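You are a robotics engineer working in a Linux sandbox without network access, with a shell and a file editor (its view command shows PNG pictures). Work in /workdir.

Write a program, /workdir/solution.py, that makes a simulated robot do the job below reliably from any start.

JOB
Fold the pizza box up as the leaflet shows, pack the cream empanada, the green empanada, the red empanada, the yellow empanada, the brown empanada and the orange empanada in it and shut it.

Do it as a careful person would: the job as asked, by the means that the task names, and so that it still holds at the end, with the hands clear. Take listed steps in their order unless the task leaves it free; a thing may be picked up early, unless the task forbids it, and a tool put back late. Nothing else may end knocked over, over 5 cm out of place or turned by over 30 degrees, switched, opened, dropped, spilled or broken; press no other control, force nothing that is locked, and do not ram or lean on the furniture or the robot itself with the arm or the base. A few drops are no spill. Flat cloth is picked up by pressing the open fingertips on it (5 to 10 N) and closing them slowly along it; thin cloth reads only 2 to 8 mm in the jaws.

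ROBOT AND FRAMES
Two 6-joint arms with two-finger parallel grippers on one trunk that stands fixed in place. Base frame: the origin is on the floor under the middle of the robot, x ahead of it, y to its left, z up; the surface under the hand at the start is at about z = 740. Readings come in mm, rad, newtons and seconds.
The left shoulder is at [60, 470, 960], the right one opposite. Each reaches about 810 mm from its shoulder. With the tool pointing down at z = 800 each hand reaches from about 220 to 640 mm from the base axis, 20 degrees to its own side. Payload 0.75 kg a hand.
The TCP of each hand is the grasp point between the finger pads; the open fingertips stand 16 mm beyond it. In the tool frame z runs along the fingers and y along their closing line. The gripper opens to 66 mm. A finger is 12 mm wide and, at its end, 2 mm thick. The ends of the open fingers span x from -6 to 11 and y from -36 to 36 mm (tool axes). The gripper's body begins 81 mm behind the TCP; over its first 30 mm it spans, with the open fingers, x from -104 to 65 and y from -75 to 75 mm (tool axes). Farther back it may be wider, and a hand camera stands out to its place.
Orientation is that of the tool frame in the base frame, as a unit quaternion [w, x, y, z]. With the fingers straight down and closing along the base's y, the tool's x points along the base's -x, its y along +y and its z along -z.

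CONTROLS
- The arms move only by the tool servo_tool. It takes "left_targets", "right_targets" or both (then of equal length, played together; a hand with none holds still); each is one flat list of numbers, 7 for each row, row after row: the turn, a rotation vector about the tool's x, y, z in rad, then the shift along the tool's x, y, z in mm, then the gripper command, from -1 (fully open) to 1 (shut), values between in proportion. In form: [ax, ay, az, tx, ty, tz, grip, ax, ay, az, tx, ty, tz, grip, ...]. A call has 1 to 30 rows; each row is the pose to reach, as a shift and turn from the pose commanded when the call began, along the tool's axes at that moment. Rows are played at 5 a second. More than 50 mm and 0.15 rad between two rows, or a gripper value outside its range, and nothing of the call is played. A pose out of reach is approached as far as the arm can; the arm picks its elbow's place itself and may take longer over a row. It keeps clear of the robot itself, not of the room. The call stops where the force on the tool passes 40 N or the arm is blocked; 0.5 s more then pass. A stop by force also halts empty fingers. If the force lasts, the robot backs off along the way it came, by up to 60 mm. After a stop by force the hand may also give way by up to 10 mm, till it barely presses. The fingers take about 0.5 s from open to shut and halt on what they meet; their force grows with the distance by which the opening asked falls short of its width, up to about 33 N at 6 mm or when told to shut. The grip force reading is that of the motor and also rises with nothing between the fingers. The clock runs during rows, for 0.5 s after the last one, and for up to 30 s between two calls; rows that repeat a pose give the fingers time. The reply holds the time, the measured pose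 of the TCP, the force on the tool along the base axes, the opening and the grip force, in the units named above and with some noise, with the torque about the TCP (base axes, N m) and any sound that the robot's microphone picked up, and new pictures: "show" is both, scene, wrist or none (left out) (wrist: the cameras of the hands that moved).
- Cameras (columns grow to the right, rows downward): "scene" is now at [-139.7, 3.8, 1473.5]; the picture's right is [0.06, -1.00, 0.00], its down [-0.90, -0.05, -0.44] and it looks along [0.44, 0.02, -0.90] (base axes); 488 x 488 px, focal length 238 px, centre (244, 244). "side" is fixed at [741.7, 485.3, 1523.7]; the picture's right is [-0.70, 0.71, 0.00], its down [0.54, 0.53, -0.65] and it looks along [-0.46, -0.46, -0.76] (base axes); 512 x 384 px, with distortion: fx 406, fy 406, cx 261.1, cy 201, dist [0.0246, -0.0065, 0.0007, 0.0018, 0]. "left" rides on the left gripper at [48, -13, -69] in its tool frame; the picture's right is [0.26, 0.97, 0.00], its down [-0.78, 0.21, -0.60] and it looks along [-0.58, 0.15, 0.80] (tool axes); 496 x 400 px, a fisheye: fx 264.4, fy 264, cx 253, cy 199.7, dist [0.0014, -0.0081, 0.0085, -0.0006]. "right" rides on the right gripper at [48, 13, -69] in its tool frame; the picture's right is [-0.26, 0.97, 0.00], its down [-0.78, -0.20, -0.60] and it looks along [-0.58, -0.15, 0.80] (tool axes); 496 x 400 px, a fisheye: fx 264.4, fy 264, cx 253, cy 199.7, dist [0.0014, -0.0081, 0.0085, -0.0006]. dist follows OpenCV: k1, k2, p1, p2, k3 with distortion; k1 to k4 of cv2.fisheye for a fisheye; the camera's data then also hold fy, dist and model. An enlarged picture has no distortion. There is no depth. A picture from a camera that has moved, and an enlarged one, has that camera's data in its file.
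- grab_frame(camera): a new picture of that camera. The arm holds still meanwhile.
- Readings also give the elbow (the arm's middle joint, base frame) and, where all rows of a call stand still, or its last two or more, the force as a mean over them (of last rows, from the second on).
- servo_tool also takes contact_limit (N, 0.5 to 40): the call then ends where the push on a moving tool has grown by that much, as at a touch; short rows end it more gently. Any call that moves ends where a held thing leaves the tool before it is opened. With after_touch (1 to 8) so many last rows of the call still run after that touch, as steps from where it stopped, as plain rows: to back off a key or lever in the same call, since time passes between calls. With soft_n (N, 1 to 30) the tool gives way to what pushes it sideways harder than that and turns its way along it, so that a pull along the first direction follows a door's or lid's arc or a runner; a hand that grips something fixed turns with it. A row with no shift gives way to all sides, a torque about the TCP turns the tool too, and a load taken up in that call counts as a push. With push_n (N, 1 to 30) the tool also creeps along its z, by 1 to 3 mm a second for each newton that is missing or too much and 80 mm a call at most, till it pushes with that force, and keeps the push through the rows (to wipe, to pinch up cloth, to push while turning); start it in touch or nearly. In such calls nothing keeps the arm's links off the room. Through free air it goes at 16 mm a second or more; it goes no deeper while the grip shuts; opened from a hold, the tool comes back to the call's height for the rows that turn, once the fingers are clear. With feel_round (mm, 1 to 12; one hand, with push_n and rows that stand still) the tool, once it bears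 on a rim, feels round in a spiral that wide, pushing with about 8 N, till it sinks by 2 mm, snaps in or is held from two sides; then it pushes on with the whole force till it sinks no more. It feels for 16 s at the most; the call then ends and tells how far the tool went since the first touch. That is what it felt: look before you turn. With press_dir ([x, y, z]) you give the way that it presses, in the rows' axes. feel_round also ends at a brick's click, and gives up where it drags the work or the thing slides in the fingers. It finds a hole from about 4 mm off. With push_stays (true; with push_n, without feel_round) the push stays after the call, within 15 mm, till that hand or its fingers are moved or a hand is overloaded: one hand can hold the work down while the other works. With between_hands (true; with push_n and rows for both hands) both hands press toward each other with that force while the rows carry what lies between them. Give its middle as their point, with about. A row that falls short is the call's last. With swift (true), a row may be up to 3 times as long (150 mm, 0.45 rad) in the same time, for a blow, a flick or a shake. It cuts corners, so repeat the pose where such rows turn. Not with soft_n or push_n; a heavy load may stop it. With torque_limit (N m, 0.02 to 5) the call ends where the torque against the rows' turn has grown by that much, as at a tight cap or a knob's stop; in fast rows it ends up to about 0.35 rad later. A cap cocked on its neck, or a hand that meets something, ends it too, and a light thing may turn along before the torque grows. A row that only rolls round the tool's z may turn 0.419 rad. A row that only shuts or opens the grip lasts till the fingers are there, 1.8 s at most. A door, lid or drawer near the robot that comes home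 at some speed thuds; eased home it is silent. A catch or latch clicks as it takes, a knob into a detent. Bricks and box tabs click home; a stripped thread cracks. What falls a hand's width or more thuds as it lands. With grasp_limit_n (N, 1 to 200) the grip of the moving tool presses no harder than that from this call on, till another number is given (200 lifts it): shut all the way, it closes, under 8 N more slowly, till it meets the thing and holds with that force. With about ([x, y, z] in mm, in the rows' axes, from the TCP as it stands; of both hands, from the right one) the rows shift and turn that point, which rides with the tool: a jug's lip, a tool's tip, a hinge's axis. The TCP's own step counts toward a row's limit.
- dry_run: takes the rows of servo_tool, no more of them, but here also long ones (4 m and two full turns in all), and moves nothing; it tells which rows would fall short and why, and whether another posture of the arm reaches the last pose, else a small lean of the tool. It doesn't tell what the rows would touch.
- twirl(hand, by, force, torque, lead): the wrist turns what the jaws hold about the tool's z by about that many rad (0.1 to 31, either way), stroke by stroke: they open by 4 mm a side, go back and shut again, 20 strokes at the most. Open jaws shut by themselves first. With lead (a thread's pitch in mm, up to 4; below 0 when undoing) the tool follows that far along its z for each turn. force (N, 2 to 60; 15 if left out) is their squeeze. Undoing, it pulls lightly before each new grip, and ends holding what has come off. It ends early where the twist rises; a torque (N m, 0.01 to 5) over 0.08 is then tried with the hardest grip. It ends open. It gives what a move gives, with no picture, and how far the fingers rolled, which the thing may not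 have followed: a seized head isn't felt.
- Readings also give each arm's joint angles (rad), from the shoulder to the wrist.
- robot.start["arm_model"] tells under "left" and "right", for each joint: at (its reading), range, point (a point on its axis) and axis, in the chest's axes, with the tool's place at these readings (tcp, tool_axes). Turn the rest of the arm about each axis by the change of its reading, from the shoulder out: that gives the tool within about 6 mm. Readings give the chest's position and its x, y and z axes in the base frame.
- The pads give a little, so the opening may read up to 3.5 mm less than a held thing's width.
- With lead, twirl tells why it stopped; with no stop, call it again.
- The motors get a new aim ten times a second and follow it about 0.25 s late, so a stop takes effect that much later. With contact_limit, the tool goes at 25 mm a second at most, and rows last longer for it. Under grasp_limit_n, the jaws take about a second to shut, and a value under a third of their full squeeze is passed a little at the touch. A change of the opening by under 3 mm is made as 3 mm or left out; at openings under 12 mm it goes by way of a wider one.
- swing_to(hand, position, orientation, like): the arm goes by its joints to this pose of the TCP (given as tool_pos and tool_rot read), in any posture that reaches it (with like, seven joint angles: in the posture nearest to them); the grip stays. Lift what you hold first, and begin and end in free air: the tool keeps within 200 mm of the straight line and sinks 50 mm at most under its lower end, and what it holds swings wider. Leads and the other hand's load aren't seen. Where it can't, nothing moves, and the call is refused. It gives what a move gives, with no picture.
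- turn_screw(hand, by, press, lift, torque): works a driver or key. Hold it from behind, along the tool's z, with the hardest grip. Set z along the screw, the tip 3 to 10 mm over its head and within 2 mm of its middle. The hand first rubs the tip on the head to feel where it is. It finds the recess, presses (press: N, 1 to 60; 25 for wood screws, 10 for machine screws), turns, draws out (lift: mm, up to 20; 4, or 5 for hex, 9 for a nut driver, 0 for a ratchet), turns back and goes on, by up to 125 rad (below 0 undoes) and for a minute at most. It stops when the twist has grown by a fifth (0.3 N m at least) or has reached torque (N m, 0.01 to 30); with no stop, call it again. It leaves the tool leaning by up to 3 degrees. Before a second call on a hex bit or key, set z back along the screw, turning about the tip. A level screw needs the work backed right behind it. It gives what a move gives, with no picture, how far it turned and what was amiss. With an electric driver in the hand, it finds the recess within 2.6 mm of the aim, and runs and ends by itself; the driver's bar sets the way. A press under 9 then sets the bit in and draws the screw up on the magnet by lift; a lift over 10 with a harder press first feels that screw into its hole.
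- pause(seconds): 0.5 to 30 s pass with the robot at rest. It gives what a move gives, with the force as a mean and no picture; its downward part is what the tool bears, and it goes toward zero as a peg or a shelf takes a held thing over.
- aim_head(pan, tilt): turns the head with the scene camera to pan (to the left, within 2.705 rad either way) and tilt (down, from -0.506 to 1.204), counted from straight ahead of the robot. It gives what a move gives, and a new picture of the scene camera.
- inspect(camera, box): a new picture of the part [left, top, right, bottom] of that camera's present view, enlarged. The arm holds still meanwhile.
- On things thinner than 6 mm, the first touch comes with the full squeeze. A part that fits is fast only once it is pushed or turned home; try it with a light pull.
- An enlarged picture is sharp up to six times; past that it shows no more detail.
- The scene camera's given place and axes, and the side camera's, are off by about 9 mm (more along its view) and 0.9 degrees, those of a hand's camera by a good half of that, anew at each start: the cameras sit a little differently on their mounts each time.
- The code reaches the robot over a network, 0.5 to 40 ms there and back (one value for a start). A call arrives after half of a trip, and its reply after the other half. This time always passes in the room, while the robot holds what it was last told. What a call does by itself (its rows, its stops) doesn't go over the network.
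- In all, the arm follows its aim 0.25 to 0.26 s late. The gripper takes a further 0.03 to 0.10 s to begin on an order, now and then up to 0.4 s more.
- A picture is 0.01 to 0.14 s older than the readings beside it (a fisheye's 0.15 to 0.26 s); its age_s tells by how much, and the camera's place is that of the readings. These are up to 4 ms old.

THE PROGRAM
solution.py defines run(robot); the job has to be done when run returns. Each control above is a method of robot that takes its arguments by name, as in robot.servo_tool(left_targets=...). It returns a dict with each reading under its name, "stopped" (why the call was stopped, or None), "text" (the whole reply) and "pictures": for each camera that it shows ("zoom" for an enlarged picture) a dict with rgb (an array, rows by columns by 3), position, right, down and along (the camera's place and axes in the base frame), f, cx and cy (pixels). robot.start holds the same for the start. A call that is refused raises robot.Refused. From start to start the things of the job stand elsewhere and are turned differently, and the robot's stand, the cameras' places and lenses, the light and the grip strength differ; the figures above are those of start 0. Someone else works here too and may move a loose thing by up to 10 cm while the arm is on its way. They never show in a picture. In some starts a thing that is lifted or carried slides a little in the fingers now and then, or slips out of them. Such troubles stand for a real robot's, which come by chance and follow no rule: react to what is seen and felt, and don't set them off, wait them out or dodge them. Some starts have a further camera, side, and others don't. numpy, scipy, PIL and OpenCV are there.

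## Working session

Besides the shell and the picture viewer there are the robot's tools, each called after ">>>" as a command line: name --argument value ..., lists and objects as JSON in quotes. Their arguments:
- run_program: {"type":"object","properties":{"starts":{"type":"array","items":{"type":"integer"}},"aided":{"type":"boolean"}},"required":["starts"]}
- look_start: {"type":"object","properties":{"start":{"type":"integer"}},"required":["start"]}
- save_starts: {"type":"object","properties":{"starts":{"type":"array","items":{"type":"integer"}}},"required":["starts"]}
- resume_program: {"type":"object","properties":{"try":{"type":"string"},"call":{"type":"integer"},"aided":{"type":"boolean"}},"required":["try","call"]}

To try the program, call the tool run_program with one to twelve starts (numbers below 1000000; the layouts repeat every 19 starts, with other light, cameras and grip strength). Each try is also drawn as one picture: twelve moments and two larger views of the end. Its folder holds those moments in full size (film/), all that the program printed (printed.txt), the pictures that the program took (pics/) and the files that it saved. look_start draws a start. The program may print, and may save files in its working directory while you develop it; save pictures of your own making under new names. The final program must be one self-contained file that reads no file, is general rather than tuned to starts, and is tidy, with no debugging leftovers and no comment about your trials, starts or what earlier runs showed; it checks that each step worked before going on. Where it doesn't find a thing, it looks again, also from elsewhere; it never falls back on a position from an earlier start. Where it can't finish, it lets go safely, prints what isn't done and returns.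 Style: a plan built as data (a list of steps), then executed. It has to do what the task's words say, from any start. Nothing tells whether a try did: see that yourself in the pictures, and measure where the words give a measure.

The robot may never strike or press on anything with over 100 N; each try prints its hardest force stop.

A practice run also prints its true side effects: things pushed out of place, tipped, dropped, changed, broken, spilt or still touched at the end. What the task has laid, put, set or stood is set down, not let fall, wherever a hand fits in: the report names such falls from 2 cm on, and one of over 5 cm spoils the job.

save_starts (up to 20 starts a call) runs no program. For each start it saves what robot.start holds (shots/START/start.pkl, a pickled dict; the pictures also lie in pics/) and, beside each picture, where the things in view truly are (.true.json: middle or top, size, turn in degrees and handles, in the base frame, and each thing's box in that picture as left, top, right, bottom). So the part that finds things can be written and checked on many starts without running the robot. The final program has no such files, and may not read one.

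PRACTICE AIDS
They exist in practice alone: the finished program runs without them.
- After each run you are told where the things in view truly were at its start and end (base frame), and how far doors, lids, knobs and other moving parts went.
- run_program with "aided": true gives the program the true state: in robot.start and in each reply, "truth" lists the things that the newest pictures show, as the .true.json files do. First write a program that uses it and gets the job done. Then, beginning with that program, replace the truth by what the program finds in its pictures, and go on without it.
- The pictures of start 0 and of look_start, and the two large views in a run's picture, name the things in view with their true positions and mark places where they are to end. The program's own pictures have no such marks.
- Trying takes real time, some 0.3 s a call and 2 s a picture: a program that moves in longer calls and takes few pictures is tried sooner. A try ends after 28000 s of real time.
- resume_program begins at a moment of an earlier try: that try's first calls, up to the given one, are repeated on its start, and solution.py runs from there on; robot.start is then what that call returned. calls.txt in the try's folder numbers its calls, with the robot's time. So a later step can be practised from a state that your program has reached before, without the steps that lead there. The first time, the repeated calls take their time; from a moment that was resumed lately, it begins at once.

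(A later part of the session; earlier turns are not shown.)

>>> run_program --starts '[19,20,21,22,23,24,25,26,27,28]' --aided true

```text
start 19: the program ran to its end; ended at 13 s after 15 calls; force stops 0; side effects: none; picture: runs/110_start19/film.png
truly, at the start (base frame, mm): pizza box middle [362.0, -110.0, 741.0], turned 172.0 degrees; empanada middle [316.0, 323.0, 754.0], turned -170.0 degrees; pizza box inside top [362.0, -112.0, 743.0], turned 172.0 degrees; empanada middle [414.0, 334.0, 754.0], turned -180.0 degrees; empanada middle [324.0, 246.0, 754.0], turned -177.0 degrees; empanada middle [422.0, 256.0, 754.0], turned -167.0 degrees; empanada middle [332.0, 168.0, 754.0], turned -169.0 degrees; empanada middle [430.0, 179.0, 754.0], turned -178.0 degrees; pizza box front wall middle [380.0, 20.0, 741.0], turned to -0.0 degrees (shut 90.0, open 0.0); pizza box wall top middle [384.0, 47.0, 741.0], turned to 0.0 degrees (shut 90.0, open 0.0); pizza box inner wall middle [388.0, 73.0, 741.0], turned to 0.0 degrees (shut 90.0, open 0.0); pizza box right front ear middle [256.0, 39.0, 741.0], turned to -0.0 degrees (shut 90.0, open 0.0); baking sheet middle [373.0, 252.0, 744.0], turned -174.0 degrees; pizza box right side middle [238.0, -92.0, 741.0], turned to 0.0 degrees (shut 90.0, open 0.0); pizza box left front ear middle [505.0, 3.0, 741.0], turned to -0.0 degrees (shut 90.0, open 0.0); pizza box left side middle [486.0, -128.0, 741.0], turned to 0.0 degrees (shut 90.0, open 0.0)
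truly, at the end (base frame, mm): pizza box middle [362.0, -110.0, 741.0], turned 172.0 degrees; empanada middle [316.0, 323.0, 754.0], turned -170.0 degrees; pizza box inside top [362.0, -112.0, 743.0], turned 172.0 degrees; empanada middle [414.0, 334.0, 754.0], turned -180.0 degrees; empanada middle [324.0, 246.0, 754.0], turned -177.0 degrees; empanada middle [422.0, 256.0, 754.0], turned -167.0 degrees; empanada middle [332.0, 168.0, 754.0], turned -169.0 degrees; empanada middle [430.0, 179.0, 754.0], turned -178.0 degrees; pizza box back wall middle [344.0, -239.0, 741.0], turned to -0.0 degrees (shut 90.0, open 0.0); baking sheet middle [373.0, 252.0, 744.0], turned -174.0 degrees; pizza box left back ear middle [468.0, -257.0, 741.0], turned to 0.0 degrees (shut 90.0, open 0.0); pizza box right back ear middle [219.0, -221.0, 741.0], turned to 0.0 degrees (shut 90.0, open 0.0); pizza box lid middle [326.0, -364.0, 741.0], turned to 0.0 degrees (shut 90.0, open 0.0); pizza box left side middle [486.0, -128.0, 741.0], turned to 0.0 degrees (shut 90.0, open 0.0); pizza box right side middle [238.0, -92.0, 741.0], turned to 0.0 degrees (shut 90.0, open 0.0); pizza box inner wall middle [388.0, 73.0, 741.0], turned to 0.0 degrees (shut 90.0, open 0.0)
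truly, parts that move: pizza box front wall turns from 90 (shut) to 0 (open) degrees: -0 at the start, -0 to -0 on the way, -0 at the end; pizza box wall top turns from 90 (shut) to 0 (open) degrees: 0 at the start, 0 to 0 on the way, 0 at the end; pizza box inner wall turns from 90 (shut) to 0 (open) degrees: 0 at the start, 0 to 0 on the way, 0 at the end; pizza box right front ear turns from 90 (shut) to 0 (open) degrees: -0 at the start, -0 to -0 on the way, -0 at the end; pizza box right side turns from 90 (shut) to 0 (open) degrees: 0 at the start, 0 to 0 on the way, 0 at the end; pizza box left front ear turns from 90 (shut) to 0 (open) degrees: -0 at the start, -0 to -0 on the way, -0 at the end; pizza box left side turns from 90 (shut) to 0 (open) degrees: 0 at the start, 0 to 0 on the way, 0 at the end; pizza box back wall turns from 90 (shut) to 0 (open) degrees: -0 at the start, -0 to -0 on the way, -0 at the end

start 20: the program ran to its end; ended at 13 s after 15 calls; force stops 0; side effects: none; picture: runs/110_start20/film.png
truly, at the start (base frame, mm): pizza box middle [413.0, -269.0, 741.0], turned 144.0 degrees; empanada middle [526.0, 206.0, 754.0], turned 76.0 degrees; pizza box inside top [412.0, -270.0, 743.0], turned 144.0 degrees; empanada middle [495.0, 112.0, 754.0], turned 66.0 degrees; empanada middle [453.0, 231.0, 754.0], turned 69.0 degrees; empanada middle [421.0, 137.0, 754.0], turned 79.0 degrees; empanada middle [378.0, 255.0, 754.0], turned 77.0 degrees; empanada middle [347.0, 161.0, 754.0], turned 68.0 degrees; pizza box right front ear middle [390.0, -88.0, 741.0], turned to 0.0 degrees (shut 90.0, open 0.0); pizza box front wall middle [490.0, -163.0, 741.0], turned to -0.0 degrees (shut 90.0, open 0.0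); pizza box right side middle [311.0, -194.0, 741.0], turned to 0.0 degrees (shut 90.0, open 0.0); pizza box wall top middle [506.0, -141.0, 741.0], turned to -0.0 degrees (shut 90.0, open 0.0); pizza box inner wall middle [522.0, -119.0, 741.0], turned to 0.0 degrees (shut 90.0, open 0.0); baking sheet middle [438.0, 183.0, 744.0], turned 72.0 degrees; pizza box left front ear middle [592.0, -236.0, 741.0], turned to -0.0 degrees (shut 90.0, open 0.0); pizza box right back ear middle [234.0, -299.0, 741.0], turned to 0.0 degrees (shut 90.0, open 0.0)
truly, at the end (base frame, mm): pizza box middle [413.0, -269.0, 741.0], turned 144.0 degrees; empanada middle [526.0, 206.0, 754.0], turned 76.0 degrees; pizza box inside top [412.0, -270.0, 743.0], turned 144.0 degrees; empanada middle [495.0, 112.0, 754.0], turned 66.0 degrees; empanada middle [453.0, 231.0, 754.0], turned 69.0 degrees; empanada middle [421.0, 137.0, 754.0], turned 79.0 degrees; empanada middle [378.0, 255.0, 754.0], turned 77.0 degrees; empanada middle [347.0, 161.0, 754.0], turned 68.0 degrees; baking sheet middle [438.0, 183.0, 744.0], turned 72.0 degrees; pizza box back wall middle [335.0, -374.0, 741.0], turned to -0.0 degrees (shut 90.0, open 0.0); pizza box left back ear middle [437.0, -448.0, 741.0], turned to 0.0 degrees (shut 90.0, open 0.0); pizza box right back ear middle [234.0, -299.0, 741.0], turned to 0.0 degrees (shut 90.0, open 0.0); pizza box lid middle [261.0, -475.0, 741.0], turned to 0.0 degrees (shut 90.0, open 0.0); pizza box left side middle [514.0, -343.0, 741.0], turned to 0.0 degrees (shut 90.0, open 0.0); pizza box right side middle [311.0, -194.0, 741.0], turned to 0.0 degrees (shut 90.0, open 0.0); pizza box left lid wing middle [353.0, -546.0, 741.0], turned to 0.0 degrees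 (shut 90.0, open 0.0)
truly, parts that move: pizza box right front ear turns from 90 (shut) to 0 (open) degrees: 0 at the start, 0 to 0 on the way, 0 at the end; pizza box front wall turns from 90 (shut) to 0 (open) degrees: -0 at the start, -0 to -0 on the way, -0 at the end; pizza box right side turns from 90 (shut) to 0 (open) degrees: 0 at the start, 0 to 0 on the way, 0 at the end; pizza box wall top turns from 90 (shut) to 0 (open) degrees: -0 at the start, -0 to -0 on the way, -0 at the end; pizza box inner wall turns from 90 (shut) to 0 (open) degrees: 0 at the start, 0 to 0 on the way, 0 at the end; pizza box left front ear turns from 90 (shut) to 0 (open) degrees: -0 at the start, -0 to -0 on the way, -0 at the end; pizza box right back ear turns from 90 (shut) to 0 (open) degrees: 0 at the start, 0 to 0 on the way, 0 at the end; pizza box left side turns from 90 (shut) to 0 (open) degrees: 0 at the start, 0 to 0 on the way, 0 at the end

start 21: the program ran to its end; ended at 13 s after 15 calls; force stops 0; side effects: none; picture: runs/110_start21/film.png
truly, at the start (base frame, mm): pizza box middle [468.0, -434.0, 741.0], turned -177.0 degrees; empanada middle [375.0, 42.0, 754.0], turned -64.0 degrees; pizza box inside top [469.0, -436.0, 743.0], turned -177.0 degrees; empanada middle [338.0, 133.0, 754.0], turned -74.0 degrees; empanada middle [447.0, 70.0, 754.0], turned -71.0 degrees; empanada middle [411.0, 162.0, 754.0], turned -61.0 degrees; empanada middle [520.0, 100.0, 754.0], turned -63.0 degrees; empanada middle [483.0, 191.0, 754.0], turned -72.0 degrees; pizza box right front ear middle [335.0, -310.0, 741.0], turned to -0.0 degrees (shut 90.0, open 0.0); pizza box inner wall middle [457.0, -250.0, 741.0], turned to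 0.0 degrees (shut 90.0, open 0.0); baking sheet middle [428.0, 116.0, 744.0], turned -68.0 degrees; pizza box wall top middle [459.0, -276.0, 741.0], turned to 0.0 degrees (shut 90.0, open 0.0); pizza box front wall middle [461.0, -304.0, 741.0], turned to -0.0 degrees (shut 90.0, open 0.0); pizza box right side middle [343.0, -442.0, 741.0], turned to 0.0 degrees (shut 90.0, open 0.0); pizza box left front ear middle [586.0, -295.0, 741.0], turned to -0.0 degrees (shut 90.0, open 0.0)
truly, at the end (base frame, mm): pizza box middle [468.0, -434.0, 741.0], turned -177.0 degrees; empanada middle [375.0, 42.0, 754.0], turned -64.0 degrees; pizza box inside top [469.0, -436.0, 743.0], turned -177.0 degrees; empanada middle [338.0, 133.0, 754.0], turned -74.0 degrees; empanada middle [447.0, 70.0, 754.0], turned -71.0 degrees; empanada middle [411.0, 162.0, 754.0], turned -61.0 degrees; empanada middle [520.0, 100.0, 754.0], turned -63.0 degrees; empanada middle [483.0, 191.0, 754.0], turned -72.0 degrees; baking sheet middle [428.0, 116.0, 744.0], turned -68.0 degrees; pizza box right back ear middle [351.0, -572.0, 741.0], turned to 0.0 degrees (shut 90.0, open 0.0); pizza box back wall middle [476.0, -565.0, 741.0], turned to -0.0 degrees (shut 90.0, open 0.0); pizza box right side middle [343.0, -442.0, 741.0], turned to 0.0 degrees (shut 90.0, open 0.0); pizza box right lid wing middle [368.0, -700.0, 741.0], turned to 0.0 degrees (shut 90.0, open 0.0); pizza box lid middle [484.0, -690.0, 741.0], turned to 0.0 degrees (shut 90.0, open 0.0); pizza box left back ear middle [601.0, -557.0, 741.0], turned to 0.0 degrees (shut 90.0, open 0.0); pizza box left side middle [594.0, -427.0, 741.0], turned to 0.0 degrees (shut 90.0, open 0.0)
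truly, parts that move: pizza box right front ear turns from 90 (shut) to 0 (open) degrees: -0 at the start, -0 to -0 on the way, -0 at the end; pizza box inner wall turns from 90 (shut) to 0 (open) degrees: 0 at the start, 0 to 0 on the way, 0 at the end; pizza box wall top turns from 90 (shut) to 0 (open) degrees: 0 at the start, 0 to 0 on the way, 0 at the end; pizza box front wall turns from 90 (shut) to 0 (open) degrees: -0 at the start, -0 to -0 on the way, -0 at the end; pizza box right side turns from 90 (shut) to 0 (open) degrees: 0 at the start, 0 to 0 on the way, 0 at the end; pizza box left front ear turns from 90 (shut) to 0 (open) degrees: -0 at the start, -0 to -0 on the way, -0 at the end; pizza box right back ear turns from 90 (shut) to 0 (open) degrees: 0 at the start, 0 to 0 on the way, 0 at the end; pizza box right lid wing turns from 90 (shut) to 0 (open) degrees: 0 at the start, 0 to 0 on the way, 0 at the end

start 22: the program ran to its end; ended at 13 s after 15 calls; force stops 0; side effects: none; picture: runs/110_start22/film.png
truly, at the start (base frame, mm): pizza box middle [418.0, -178.0, 742.0], turned -171.0 degrees; empanada middle [518.0, 296.0, 754.0], turned -158.0 degrees; pizza box inside top [418.0, -180.0, 743.0], turned -171.0 degrees; empanada middle [612.0, 326.0, 754.0], turned -168.0 degrees; empanada middle [542.0, 221.0, 754.0], turned -165.0 degrees; empanada middle [636.0, 252.0, 754.0], turned -155.0 degrees; empanada middle [566.0, 147.0, 754.0], turned -157.0 degrees; empanada middle [660.0, 177.0, 754.0], turned -166.0 degrees; pizza box right front ear middle [274.0, -66.0, 742.0], turned to -0.0 degrees (shut 90.0, open 0.0); pizza box front wall middle [399.0, -49.0, 742.0], turned to -0.0 degrees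 (shut 90.0, open 0.0); pizza box wall top middle [395.0, -22.0, 742.0], turned to 0.0 degrees (shut 90.0, open 0.0); pizza box right side middle [294.0, -197.0, 742.0], turned to -0.0 degrees (shut 90.0, open 0.0); pizza box inner wall middle [390.0, 5.0, 742.0], turned to 0.0 degrees (shut 90.0, open 0.0); pizza box left front ear middle [522.0, -29.0, 742.0], turned to -0.0 degrees (shut 90.0, open 0.0); pizza box left side middle [542.0, -160.0, 742.0], turned to -0.0 degrees (shut 90.0, open 0.0); pizza box right back ear middle [314.0, -326.0, 742.0], turned to -0.0 degrees (shut 90.0, open 0.0)
truly, at the end (base frame, mm): pizza box middle [418.0, -178.0, 742.0], turned -171.0 degrees; empanada middle [518.0, 296.0, 754.0], turned -158.0 degrees; pizza box inside top [418.0, -180.0, 743.0], turned -171.0 degrees; empanada middle [612.0, 326.0, 754.0], turned -168.0 degrees; empanada middle [542.0, 221.0, 754.0], turned -165.0 degrees; empanada middle [636.0, 252.0, 754.0], turned -155.0 degrees; empanada middle [566.0, 147.0, 754.0], turned -157.0 degrees; empanada middle [660.0, 177.0, 754.0], turned -166.0 degrees; pizza box back wall middle [438.0, -308.0, 742.0], turned to -0.1 degrees (shut 90.0, open 0.0); pizza box right back ear middle [314.0, -326.0, 742.0], turned to -0.0 degrees (shut 90.0, open 0.0); pizza box right side middle [294.0, -197.0, 742.0], turned to -0.0 degrees (shut 90.0, open 0.0); baking sheet middle [588.0, 238.0, 744.0], turned -162.0 degrees; pizza box left back ear middle [562.0, -288.0, 742.0], turned to -0.0 degrees (shut 90.0, open 0.0); pizza box lid middle [457.0, -432.0, 741.0], turned to 0.1 degrees (shut 90.0, open 0.0); pizza box right lid wing middle [343.0, -452.0, 741.0], turned to 0.0 degrees (shut 90.0, open 0.0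); pizza box left side middle [542.0, -160.0, 742.0], turned to -0.0 degrees (shut 90.0, open 0.0)
truly, parts that move: pizza box right front ear turns from 90 (shut) to 0 (open) degrees: -0 at the start, -0 to -0 on the way, -0 at the end; pizza box front wall turns from 90 (shut) to 0 (open) degrees: -0 at the start, -0 to -0 on the way, -0 at the end; pizza box wall top turns from 90 (shut) to 0 (open) degrees: 0 at the start, 0 to 0 on the way, 0 at the end; pizza box right side turns from 90 (shut) to 0 (open) degrees: -0 at the start, -0 to -0 on the way, -0 at the end; pizza box inner wall turns from 90 (shut) to 0 (open) degrees: 0 at the start, 0 to 0 on the way, 0 at the end; pizza box left front ear turns from 90 (shut) to 0 (open) degrees: -0 at the start, -0 to -0 on the way, -0 at the end; pizza box left side turns from 90 (shut) to 0 (open) degrees: -0 at the start, -0 to -0 on the way, -0 at the end; pizza box right back ear turns from 90 (shut) to 0 (open) degrees: -0 at the start, -0 to -0 on the way, -0 at the end

start 23: the program ran to its end; ended at 13 s after 15 calls; force stops 0; side effects: none; picture: runs/110_start23/film.png
truly, at the start (base frame, mm): pizza box middle [359.0, -200.0, 741.0], turned 179.0 degrees; empanada middle [427.0, 194.0, 754.0], turned -91.0 degrees; pizza box inside top [359.0, -201.0, 743.0], turned 179.0 degrees; empanada middle [436.0, 292.0, 754.0], turned -101.0 degrees; empanada middle [505.0, 187.0, 754.0], turned -98.0 degrees; empanada middle [514.0, 285.0, 754.0], turned -88.0 degrees; empanada middle [582.0, 179.0, 754.0], turned -90.0 degrees; empanada middle [592.0, 278.0, 754.0], turned -99.0 degrees; pizza box right front ear middle [234.0, -66.0, 741.0], turned to -0.0 degrees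 (shut 90.0, open 0.0); pizza box wall top middle [360.0, -42.0, 741.0], turned to 0.0 degrees (shut 90.0, open 0.0); pizza box inner wall middle [360.0, -15.0, 741.0], turned to 0.0 degrees (shut 90.0, open 0.0); pizza box front wall middle [360.0, -69.0, 741.0], turned to -0.0 degrees (shut 90.0, open 0.0); baking sheet middle [508.0, 236.0, 744.0], turned -95.0 degrees; pizza box right side middle [233.0, -199.0, 741.0], turned to 0.0 degrees (shut 90.0, open 0.0); pizza box left front ear middle [485.0, -69.0, 741.0], turned to -0.0 degrees (shut 90.0, open 0.0); pizza box left side middle [484.0, -201.0, 741.0], turned to 0.0 degrees (shut 90.0, open 0.0)
truly, at the end (base frame, mm): pizza box middle [359.0, -200.0, 741.0], turned 179.0 degrees; empanada middle [427.0, 194.0, 754.0], turned -91.0 degrees; pizza box inside top [359.0, -201.0, 743.0], turned 179.0 degrees; empanada middle [436.0, 292.0, 754.0], turned -101.0 degrees; empanada middle [505.0, 187.0, 754.0], turned -98.0 degrees; empanada middle [514.0, 285.0, 754.0], turned -88.0 degrees; empanada middle [582.0, 179.0, 754.0], turned -90.0 degrees; empanada middle [592.0, 278.0, 754.0], turned -99.0 degrees; pizza box back wall middle [357.0, -331.0, 741.0], turned to -0.0 degrees (shut 90.0, open 0.0); baking sheet middle [508.0, 236.0, 744.0], turned -95.0 degrees; pizza box left back ear middle [483.0, -331.0, 741.0], turned to 0.0 degrees (shut 90.0, open 0.0); pizza box right back ear middle [232.0, -329.0, 741.0], turned to 0.0 degrees (shut 90.0, open 0.0); pizza box lid middle [356.0, -456.0, 741.0], turned to 0.0 degrees (shut 90.0, open 0.0); pizza box left side middle [484.0, -201.0, 741.0], turned to 0.0 degrees (shut 90.0, open 0.0); pizza box right side middle [233.0, -199.0, 741.0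], turned to 0.0 degrees (shut 90.0, open 0.0); pizza box left lid wing middle [472.0, -460.0, 741.0], turned to 0.0 degrees (shut 90.0, open 0.0)
truly, parts that move: pizza box right front ear turns from 90 (shut) to 0 (open) degrees: -0 at the start, -0 to -0 on the way, -0 at the end; pizza box wall top turns from 90 (shut) to 0 (open) degrees: 0 at the start, 0 to 0 on the way, 0 at the end; pizza box inner wall turns from 90 (shut) to 0 (open) degrees: 0 at the start, 0 to 0 on the way, 0 at the end; pizza box front wall turns from 90 (shut) to 0 (open) degrees: -0 at the start, -0 to -0 on the way, -0 at the end; pizza box right side turns from 90 (shut) to 0 (open) degrees: 0 at the start, 0 to 0 on the way, 0 at the end; pizza box left front ear turns from 90 (shut) to 0 (open) degrees: -0 at the start, -0 to -0 on the way, -0 at the end; pizza box left side turns from 90 (shut) to 0 (open) degrees: 0 at the start, 0 to 0 on the way, 0 at the end; pizza box lid flap turns from 90 (shut) to 0 (open) degrees: 0 at the start, 0 to 0 on the way, 0 at the end

start 24: the program ran to its end; ended at 13 s after 15 calls; force stops 0; side effects: none; picture: runs/110_start24/film.png
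truly, at the start (base frame, mm): pizza box middle [477.0, -319.0, 741.0], turned 142.0 degrees; empanada middle [405.0, 211.0, 754.0], turned -143.0 degrees; pizza box inside top [476.0, -320.0, 743.0], turned 142.0 degrees; empanada middle [487.0, 265.0, 754.0], turned -153.0 degrees; empanada middle [447.0, 145.0, 754.0], turned -150.0 degrees; empanada middle [530.0, 199.0, 754.0], turned -140.0 degrees; empanada middle [490.0, 80.0, 754.0], turned -142.0 degrees; empanada middle [572.0, 134.0, 754.0], turned -151.0 degrees; baking sheet middle [488.0, 174.0, 744.0], turned -147.0 degrees; pizza box right side middle [378.0, -241.0, 741.0], turned to 0.0 degrees (shut 90.0, open 0.0); pizza box right front ear middle [459.0, -137.0, 741.0], turned to 0.0 degrees (shut 90.0, open 0.0); pizza box right back ear middle [298.0, -344.0, 741.0], turned to 0.0 degrees (shut 90.0, open 0.0); pizza box front wall middle [557.0, -215.0, 741.0], turned to -0.0 degrees (shut 90.0, open 0.0); pizza box wall top middle [574.0, -194.0, 741.0], turned to 0.0 degrees (shut 90.0, open 0.0); pizza box inner wall middle [591.0, -172.0, 741.0], turned to 0.0 degrees (shut 90.0, open 0.0); pizza box back wall middle [397.0, -422.0, 741.0], turned to -0.0 degrees (shut 90.0, open 0.0)
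truly, at the end (base frame, mm): pizza box middle [477.0, -319.0, 741.0], turned 142.0 degrees; empanada middle [405.0, 211.0, 754.0], turned -143.0 degrees; pizza box inside top [476.0, -320.0, 743.0], turned 142.0 degrees; empanada middle [487.0, 265.0, 754.0], turned -153.0 degrees; empanada middle [447.0, 145.0, 754.0], turned -150.0 degrees; empanada middle [530.0, 199.0, 754.0], turned -140.0 degrees; empanada middle [490.0, 80.0, 754.0], turned -142.0 degrees; empanada middle [572.0, 134.0, 754.0], turned -151.0 degrees; pizza box back wall middle [397.0, -422.0, 741.0], turned to -0.0 degrees (shut 90.0, open 0.0); baking sheet middle [488.0, 174.0, 744.0], turned -147.0 degrees; pizza box right back ear middle [298.0, -344.0, 741.0], turned to 0.0 degrees (shut 90.0, open 0.0); pizza box left back ear middle [496.0, -498.0, 741.0], turned to 0.0 degrees (shut 90.0, open 0.0); pizza box lid middle [320.0, -521.0, 741.0], turned to 0.0 degrees (shut 90.0, open 0.0); pizza box right side middle [378.0, -241.0, 741.0], turned to 0.0 degrees (shut 90.0, open 0.0); pizza box left side middle [576.0, -396.0, 741.0], turned to 0.0 degrees (shut 90.0, open 0.0); pizza box right lid wing middle [226.0, -452.0, 741.0], turned to 0.0 degrees (shut 90.0, open 0.0)
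truly, parts that move: pizza box right side turns from 90 (shut) to 0 (open) degrees: 0 at the start, 0 to 0 on the way, 0 at the end; pizza box right front ear turns from 90 (shut) to 0 (open) degrees: 0 at the start, 0 to 0 on the way, 0 at the end; pizza box right back ear turns from 90 (shut) to 0 (open) degrees: 0 at the start, 0 to 0 on the way, 0 at the end; pizza box front wall turns from 90 (shut) to 0 (open) degrees: -0 at the start, -0 to -0 on the way, -0 at the end; pizza box wall top turns from 90 (shut) to 0 (open) degrees: 0 at the start, 0 to 0 on the way, 0 at the end; pizza box inner wall turns from 90 (shut) to 0 (open) degrees: 0 at the start, 0 to 0 on the way, 0 at the end; pizza box back wall turns from 90 (shut) to 0 (open) degrees: -0 at the start, -0 to -0 on the way, -0 at the end; pizza box lid flap turns from 90 (shut) to 0 (open) degrees: 0 at the start, 0 to 0 on the way, 0 at the end

start 25: the program ran to its end; ended at 13 s after 15 calls; force stops 0; side effects: none; picture: runs/110_start25/film.png
truly, at the start (base frame, mm): pizza box middle [321.0, -353.0, 741.0], turned -152.0 degrees; empanada middle [517.0, 99.0, 754.0], turned 46.0 degrees; pizza box inside top [322.0, -355.0, 743.0], turned -152.0 degrees; empanada middle [444.0, 34.0, 754.0], turned 36.0 degrees; empanada middle [466.0, 158.0, 754.0], turned 39.0 degrees; empanada middle [392.0, 92.0, 754.0], turned 49.0 degrees; empanada middle [414.0, 216.0, 754.0], turned 47.0 degrees; empanada middle [340.0, 150.0, 754.0], turned 38.0 degrees; pizza box left front ear middle [369.0, -177.0, 741.0], turned to -0.0 degrees (shut 90.0, open 0.0); baking sheet middle [430.0, 124.0, 744.0], turned 42.0 degrees; pizza box front wall middle [260.0, -238.0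, 741.0], turned to -0.0 degrees (shut 90.0, open 0.0); pizza box left side middle [432.0, -294.0, 741.0], turned to 0.0 degrees (shut 90.0, open 0.0); pizza box wall top middle [247.0, -214.0, 741.0], turned to 0.0 degrees (shut 90.0, open 0.0); pizza box inner wall middle [234.0, -191.0, 741.0], turned to 0.0 degrees (shut 90.0, open 0.0); pizza box right front ear middle [148.0, -296.0, 741.0], turned to -0.0 degrees (shut 90.0, open 0.0); pizza box left back ear middle [494.0, -409.0, 741.0], turned to 0.0 degrees (shut 90.0, open 0.0)
truly, at the end (base frame, mm): pizza box middle [321.0, -353.0, 741.0], turned -152.0 degrees; empanada middle [517.0, 99.0, 754.0], turned 46.0 degrees; pizza box inside top [322.0, -355.0, 743.0], turned -152.0 degrees; empanada middle [444.0, 34.0, 754.0], turned 36.0 degrees; empanada middle [466.0, 158.0, 754.0], turned 39.0 degrees; empanada middle [392.0, 92.0, 754.0], turned 49.0 degrees; empanada middle [414.0, 216.0, 754.0], turned 47.0 degrees; empanada middle [340.0, 150.0, 754.0], turned 38.0 degrees; pizza box back wall middle [383.0, -469.0, 741.0], turned to -0.0 degrees (shut 90.0, open 0.0); baking sheet middle [430.0, 124.0, 744.0], turned 42.0 degrees; pizza box left back ear middle [494.0, -409.0, 741.0], turned to 0.0 degrees (shut 90.0, open 0.0); pizza box right back ear middle [273.0, -528.0, 741.0], turned to 0.0 degrees (shut 90.0, open 0.0); pizza box lid middle [443.0, -579.0, 741.0], turned to 0.0 degrees (shut 90.0, open 0.0); pizza box left side middle [432.0, -294.0, 741.0], turned to 0.0 degrees (shut 90.0, open 0.0); pizza box right side middle [211.0, -413.0, 741.0], turned to 0.0 degrees (shut 90.0, open 0.0); pizza box left lid wing middle [547.0, -527.0, 741.0], turned to 0.0 degrees (shut 90.0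, open 0.0)
truly, parts that move: pizza box left front ear turns from 90 (shut) to 0 (open) degrees: -0 at the start, -0 to -0 on the way, -0 at the end; pizza box front wall turns from 90 (shut) to 0 (open) degrees: -0 at the start, -0 to -0 on the way, -0 at the end; pizza box left side turns from 90 (shut) to 0 (open) degrees: 0 at the start, 0 to 0 on the way, 0 at the end; pizza box wall top turns from 90 (shut) to 0 (open) degrees: 0 at the start, 0 to 0 on the way, 0 at the end; pizza box inner wall turns from 90 (shut) to 0 (open) degrees: 0 at the start, 0 to 0 on the way, 0 at the end; pizza box right front ear turns from 90 (shut) to 0 (open) degrees: -0 at the start, -0 to -0 on the way, -0 at the end; pizza box left back ear turns from 90 (shut) to 0 (open) degrees: 0 at the start, 0 to 0 on the way, 0 at the end; pizza box right lid wing turns from 90 (shut) to 0 (open) degrees: 0 at the start, 0 to 0 on the way, 0 at the end

start 26: the program ran to its end; ended at 14 s after 15 calls; force stops 0; side effects: none; picture: runs/110_start26/film.png
truly, at the start (base frame, mm): pizza box middle [482.0, -235.0, 741.0], turned -160.0 degrees; empanada middle [377.0, 183.0, 754.0], turned -141.0 degrees; pizza box inside top [483.0, -237.0, 743.0], turned -160.0 degrees; empanada middle [458.0, 239.0, 754.0], turned -151.0 degrees; empanada middle [421.0, 119.0, 754.0], turned -148.0 degrees; empanada middle [503.0, 175.0, 754.0], turned -138.0 degrees; empanada middle [466.0, 55.0, 754.0], turned -140.0 degrees; empanada middle [547.0, 111.0, 754.0], turned -149.0 degrees; pizza box right front ear middle [318.0, -155.0, 741.0], turned to -0.0 degrees (shut 90.0, open 0.0); pizza box inner wall middle [418.0, -62.0, 741.0], turned to 0.0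 degrees (shut 90.0, open 0.0); pizza box wall top middle [427.0, -87.0, 741.0], turned to 0.0 degrees (shut 90.0, open 0.0); pizza box front wall middle [437.0, -113.0, 741.0], turned to -0.0 degrees (shut 90.0, open 0.0); baking sheet middle [461.0, 148.0, 744.0], turned -145.0 degrees; pizza box right side middle [364.0, -279.0, 741.0], turned to 0.0 degrees (shut 90.0, open 0.0); pizza box left front ear middle [554.0, -68.0, 741.0], turned to -0.0 degrees (shut 90.0, open 0.0)
truly, at the end (base frame, mm): pizza box middle [482.0, -235.0, 741.0], turned -160.0 degrees; empanada middle [377.0, 183.0, 754.0], turned -141.0 degrees; pizza box inside top [483.0, -237.0, 743.0], turned -160.0 degrees; empanada middle [458.0, 239.0, 754.0], turned -151.0 degrees; empanada middle [421.0, 119.0, 754.0], turned -148.0 degrees; empanada middle [503.0, 175.0, 754.0], turned -138.0 degrees; empanada middle [466.0, 55.0, 754.0], turned -140.0 degrees; empanada middle [547.0, 111.0, 754.0], turned -149.0 degrees; baking sheet middle [461.0, 148.0, 744.0], turned -145.0 degrees; pizza box right side middle [364.0, -279.0, 741.0], turned to 0.0 degrees (shut 90.0, open 0.0); pizza box right back ear middle [410.0, -401.0, 741.0], turned to 0.0 degrees (shut 90.0, open 0.0); pizza box back wall middle [527.0, -358.0, 741.0], turned to -0.0 degrees (shut 90.0, open 0.0); pizza box right front ear middle [318.0, -155.0, 741.0], turned to -0.0 degrees (shut 90.0, open 0.0); pizza box right lid wing middle [463.0, -519.0, 741.0], turned to 0.0 degrees (shut 90.0, open 0.0); pizza box inner wall middle [418.0, -62.0, 741.0], turned to 0.0 degrees (shut 90.0, open 0.0); pizza box front wall middle [437.0, -113.0, 741.0], turned to -0.0 degrees (shut 90.0, open 0.0)
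truly, parts that move: pizza box right front ear turns from 90 (shut) to 0 (open) degrees: -0 at the start, -0 to -0 on the way, -0 at the end; pizza box inner wall turns from 90 (shut) to 0 (open) degrees: 0 at the start, 0 to 0 on the way, 0 at the end; pizza box wall top turns from 90 (shut) to 0 (open) degrees: 0 at the start, 0 to 0 on the way, 0 at the end; pizza box front wall turns from 90 (shut) to 0 (open) degrees: -0 at the start, -0 to -0 on the way, -0 at the end; pizza box right side turns from 90 (shut) to 0 (open) degrees: 0 at the start, 0 to 0 on the way, 0 at the end; pizza box left front ear turns from 90 (shut) to 0 (open) degrees: -0 at the start, -0 to -0 on the way, -0 at the end; pizza box right lid wing turns from 90 (shut) to 0 (open) degrees: 0 at the start, 0 to 0 on the way, 0 at the end; pizza box right back ear turns from 90 (shut) to 0 (open) degrees: 0 at the start, 0 to 0 on the way, 0 at the end

start 27: the program ran to its end; ended at 12 s after 15 calls; force stops 0; side effects: none; picture: runs/110_start27/film.png
truly, at the start (base frame, mm): pizza box middle [410.0, -341.0, 742.0], turned 173.0 degrees; empanada middle [356.0, 41.0, 756.0], turned -160.0 degrees; pizza box inside top [410.0, -343.0, 743.0], turned 173.0 degrees; empanada middle [451.0, 69.0, 755.0], turned -170.0 degrees; empanada middle [378.0, -34.0, 756.0], turned -167.0 degrees; empanada middle [473.0, -6.0, 756.0], turned -157.0 degrees; empanada middle [400.0, -109.0, 757.0], turned -159.0 degrees; empanada middle [494.0, -81.0, 757.0], turned -168.0 degrees; baking sheet middle [425.0, -19.0, 746.0], turned -164.0 degrees; pizza box back wall middle [395.0, -471.0, 742.0], turned to 0.0 degrees (shut 90.0, open 0.0); pizza box left back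 ear middle [520.0, -485.0, 742.0], turned to 0.0 degrees (shut 90.0, open 0.0); pizza box left side middle [535.0, -356.0, 742.0], turned to -0.0 degrees (shut 90.0, open 0.0); pizza box right back ear middle [270.0, -456.0, 741.0], turned to 0.0 degrees (shut 90.0, open 0.0); pizza box right side middle [285.0, -326.0, 742.0], turned to 0.0 degrees (shut 90.0, open 0.0); pizza box lid middle [380.0, -596.0, 742.0], turned to 0.0 degrees (shut 90.0, open 0.0); pizza box inner wall middle [432.0, -157.0, 742.0], turned to -0.0 degrees (shut 90.0, open 0.0)
truly, at the end (base frame, mm): pizza box middle [410.0, -341.0, 742.0], turned 173.0 degrees; empanada middle [356.0, 41.0, 756.0], turned -160.0 degrees; pizza box inside top [410.0, -343.0, 743.0], turned 173.0 degrees; empanada middle [451.0, 69.0, 755.0], turned -170.0 degrees; empanada middle [378.0, -34.0, 756.0], turned -167.0 degrees; empanada middle [473.0, -6.0, 756.0], turned -157.0 degrees; empanada middle [400.0, -109.0, 757.0], turned -159.0 degrees; empanada middle [494.0, -81.0, 757.0], turned -168.0 degrees; pizza box back wall middle [395.0, -471.0, 742.0], turned to 0.0 degrees (shut 90.0, open 0.0); pizza box left back ear middle [520.0, -485.0, 742.0], turned to 0.0 degrees (shut 90.0, open 0.0); pizza box right back ear middle [270.0, -456.0, 741.0], turned to 0.0 degrees (shut 90.0, open 0.0); pizza box lid middle [380.0, -596.0, 742.0], turned to 0.0 degrees (shut 90.0, open 0.0); pizza box left side middle [535.0, -356.0, 742.0], turned to -0.0 degrees (shut 90.0, open 0.0); baking sheet middle [425.0, -19.0, 746.0], turned -164.0 degrees; pizza box right side middle [285.0, -326.0, 742.0], turned to 0.0 degrees (shut 90.0, open 0.0); pizza box left lid wing middle [495.0, -613.0, 742.0],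 turned to 0.0 degrees (shut 90.0, open 0.0)
truly, parts that move: pizza box back wall turns from 90 (shut) to 0 (open) degrees: 0 at the start, 0 to 0 on the way, 0 at the end; pizza box left back ear turns from 90 (shut) to 0 (open) degrees: 0 at the start, 0 to 0 on the way, 0 at the end; pizza box left side turns from 90 (shut) to 0 (open) degrees: -0 at the start, -0 to -0 on the way, -0 at the end; pizza box right back ear turns from 90 (shut) to 0 (open) degrees: 0 at the start, 0 to 0 on the way, 0 at the end; pizza box right side turns from 90 (shut) to 0 (open) degrees: 0 at the start, 0 to 0 on the way, 0 at the end; pizza box lid turns from 90 (shut) to 0 (open) degrees: 0 at the start, 0 to 0 on the way, 0 at the end; pizza box inner wall turns from 90 (shut) to 0 (open) degrees: -0 at the start, -0 to -0 on the way, -0 at the end; pizza box front wall turns from 90 (shut) to 0 (open) degrees: 0 at the start, 0 to 0 on the way, 0 at the end

start 28: the program ran to its end; ended at 14 s after 15 calls; force stops 0; side effects: none; picture: runs/110_start28/film.png
truly, at the start (base frame, mm): pizza box middle [360.0, -299.0, 741.0], turned -151.0 degrees; empanada middle [499.0, 275.0, 754.0], turned 100.0 degrees; pizza box inside top [361.0, -300.0, 743.0], turned -151.0 degrees; empanada middle [509.0, 177.0, 754.0], turned 90.0 degrees; empanada middle [421.0, 267.0, 754.0], turned 93.0 degrees; empanada middle [431.0, 168.0, 754.0], turned 103.0 degrees; empanada middle [344.0, 259.0, 754.0], turned 101.0 degrees; empanada middle [354.0, 160.0, 754.0], turned 92.0 degrees; pizza box inner wall middle [269.0, -137.0, 741.0], turned to 0.0 degrees (shut 90.0, open 0.0); pizza box wall top middle [283.0, -161.0, 741.0], turned to 0.0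 degrees (shut 90.0, open 0.0); pizza box front wall middle [296.0, -185.0, 741.0], turned to -0.0 degrees (shut 90.0, open 0.0); pizza box left front ear middle [405.0, -122.0, 741.0], turned to -0.0 degrees (shut 90.0, open 0.0); pizza box right front ear middle [186.0, -245.0, 741.0], turned to -0.0 degrees (shut 90.0, open 0.0); pizza box left side middle [470.0, -237.0, 741.0], turned to 0.0 degrees (shut 90.0, open 0.0); pizza box right side middle [251.0, -360.0, 741.0], turned to 0.0 degrees (shut 90.0, open 0.0); baking sheet middle [428.0, 218.0, 744.0], turned 96.0 degrees
truly, at the end (base frame, mm): pizza box middle [360.0, -299.0, 741.0], turned -151.0 degrees; empanada middle [499.0, 275.0, 754.0], turned 100.0 degrees; pizza box inside top [361.0, -300.0, 743.0], turned -151.0 degrees; empanada middle [509.0, 177.0, 754.0], turned 90.0 degrees; empanada middle [421.0, 267.0, 754.0], turned 93.0 degrees; empanada middle [431.0, 168.0, 754.0], turned 103.0 degrees; empanada middle [344.0, 259.0, 754.0], turned 101.0 degrees; empanada middle [354.0, 160.0, 754.0], turned 92.0 degrees; pizza box back wall middle [424.0, -413.0, 741.0], turned to -0.0 degrees (shut 90.0, open 0.0); baking sheet middle [428.0, 218.0, 744.0], turned 96.0 degrees; pizza box right back ear middle [315.0, -474.0, 741.0], turned to 0.0 degrees (shut 90.0, open 0.0); pizza box left back ear middle [533.0, -351.0, 741.0], turned to 0.0 degrees (shut 90.0, open 0.0); pizza box right side middle [251.0, -360.0, 741.0], turned to 0.0 degrees (shut 90.0, open 0.0); pizza box lid middle [486.0, -522.0, 741.0], turned to 0.0 degrees (shut 90.0, open 0.0); pizza box left side middle [470.0, -237.0, 741.0], turned to 0.0 degrees (shut 90.0, open 0.0); pizza box right lid wing middle [386.0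, -582.0, 741.0], turned to 0.0 degrees (shut 90.0, open 0.0)
truly, parts that move: pizza box inner wall turns from 90 (shut) to 0 (open) degrees: 0 at the start, 0 to 0 on the way, 0 at the end; pizza box wall top turns from 90 (shut) to 0 (open) degrees: 0 at the start, 0 to 0 on the way, 0 at the end; pizza box front wall turns from 90 (shut) to 0 (open) degrees: -0 at the start, -0 to -0 on the way, -0 at the end; pizza box left front ear turns from 90 (shut) to 0 (open) degrees: -0 at the start, -0 to -0 on the way, -0 at the end; pizza box right front ear turns from 90 (shut) to 0 (open) degrees: -0 at the start, -0 to -0 on the way, -0 at the end; pizza box left side turns from 90 (shut) to 0 (open) degrees: 0 at the start, 0 to 0 on the way, 0 at the end; pizza box right side turns from 90 (shut) to 0 (open) degrees: 0 at the start, 0 to 0 on the way, 0 at the end; pizza box right lid wing turns from 90 (shut) to 0 (open) degrees: 0 at the start, 0 to 0 on the way, 0 at the end
```

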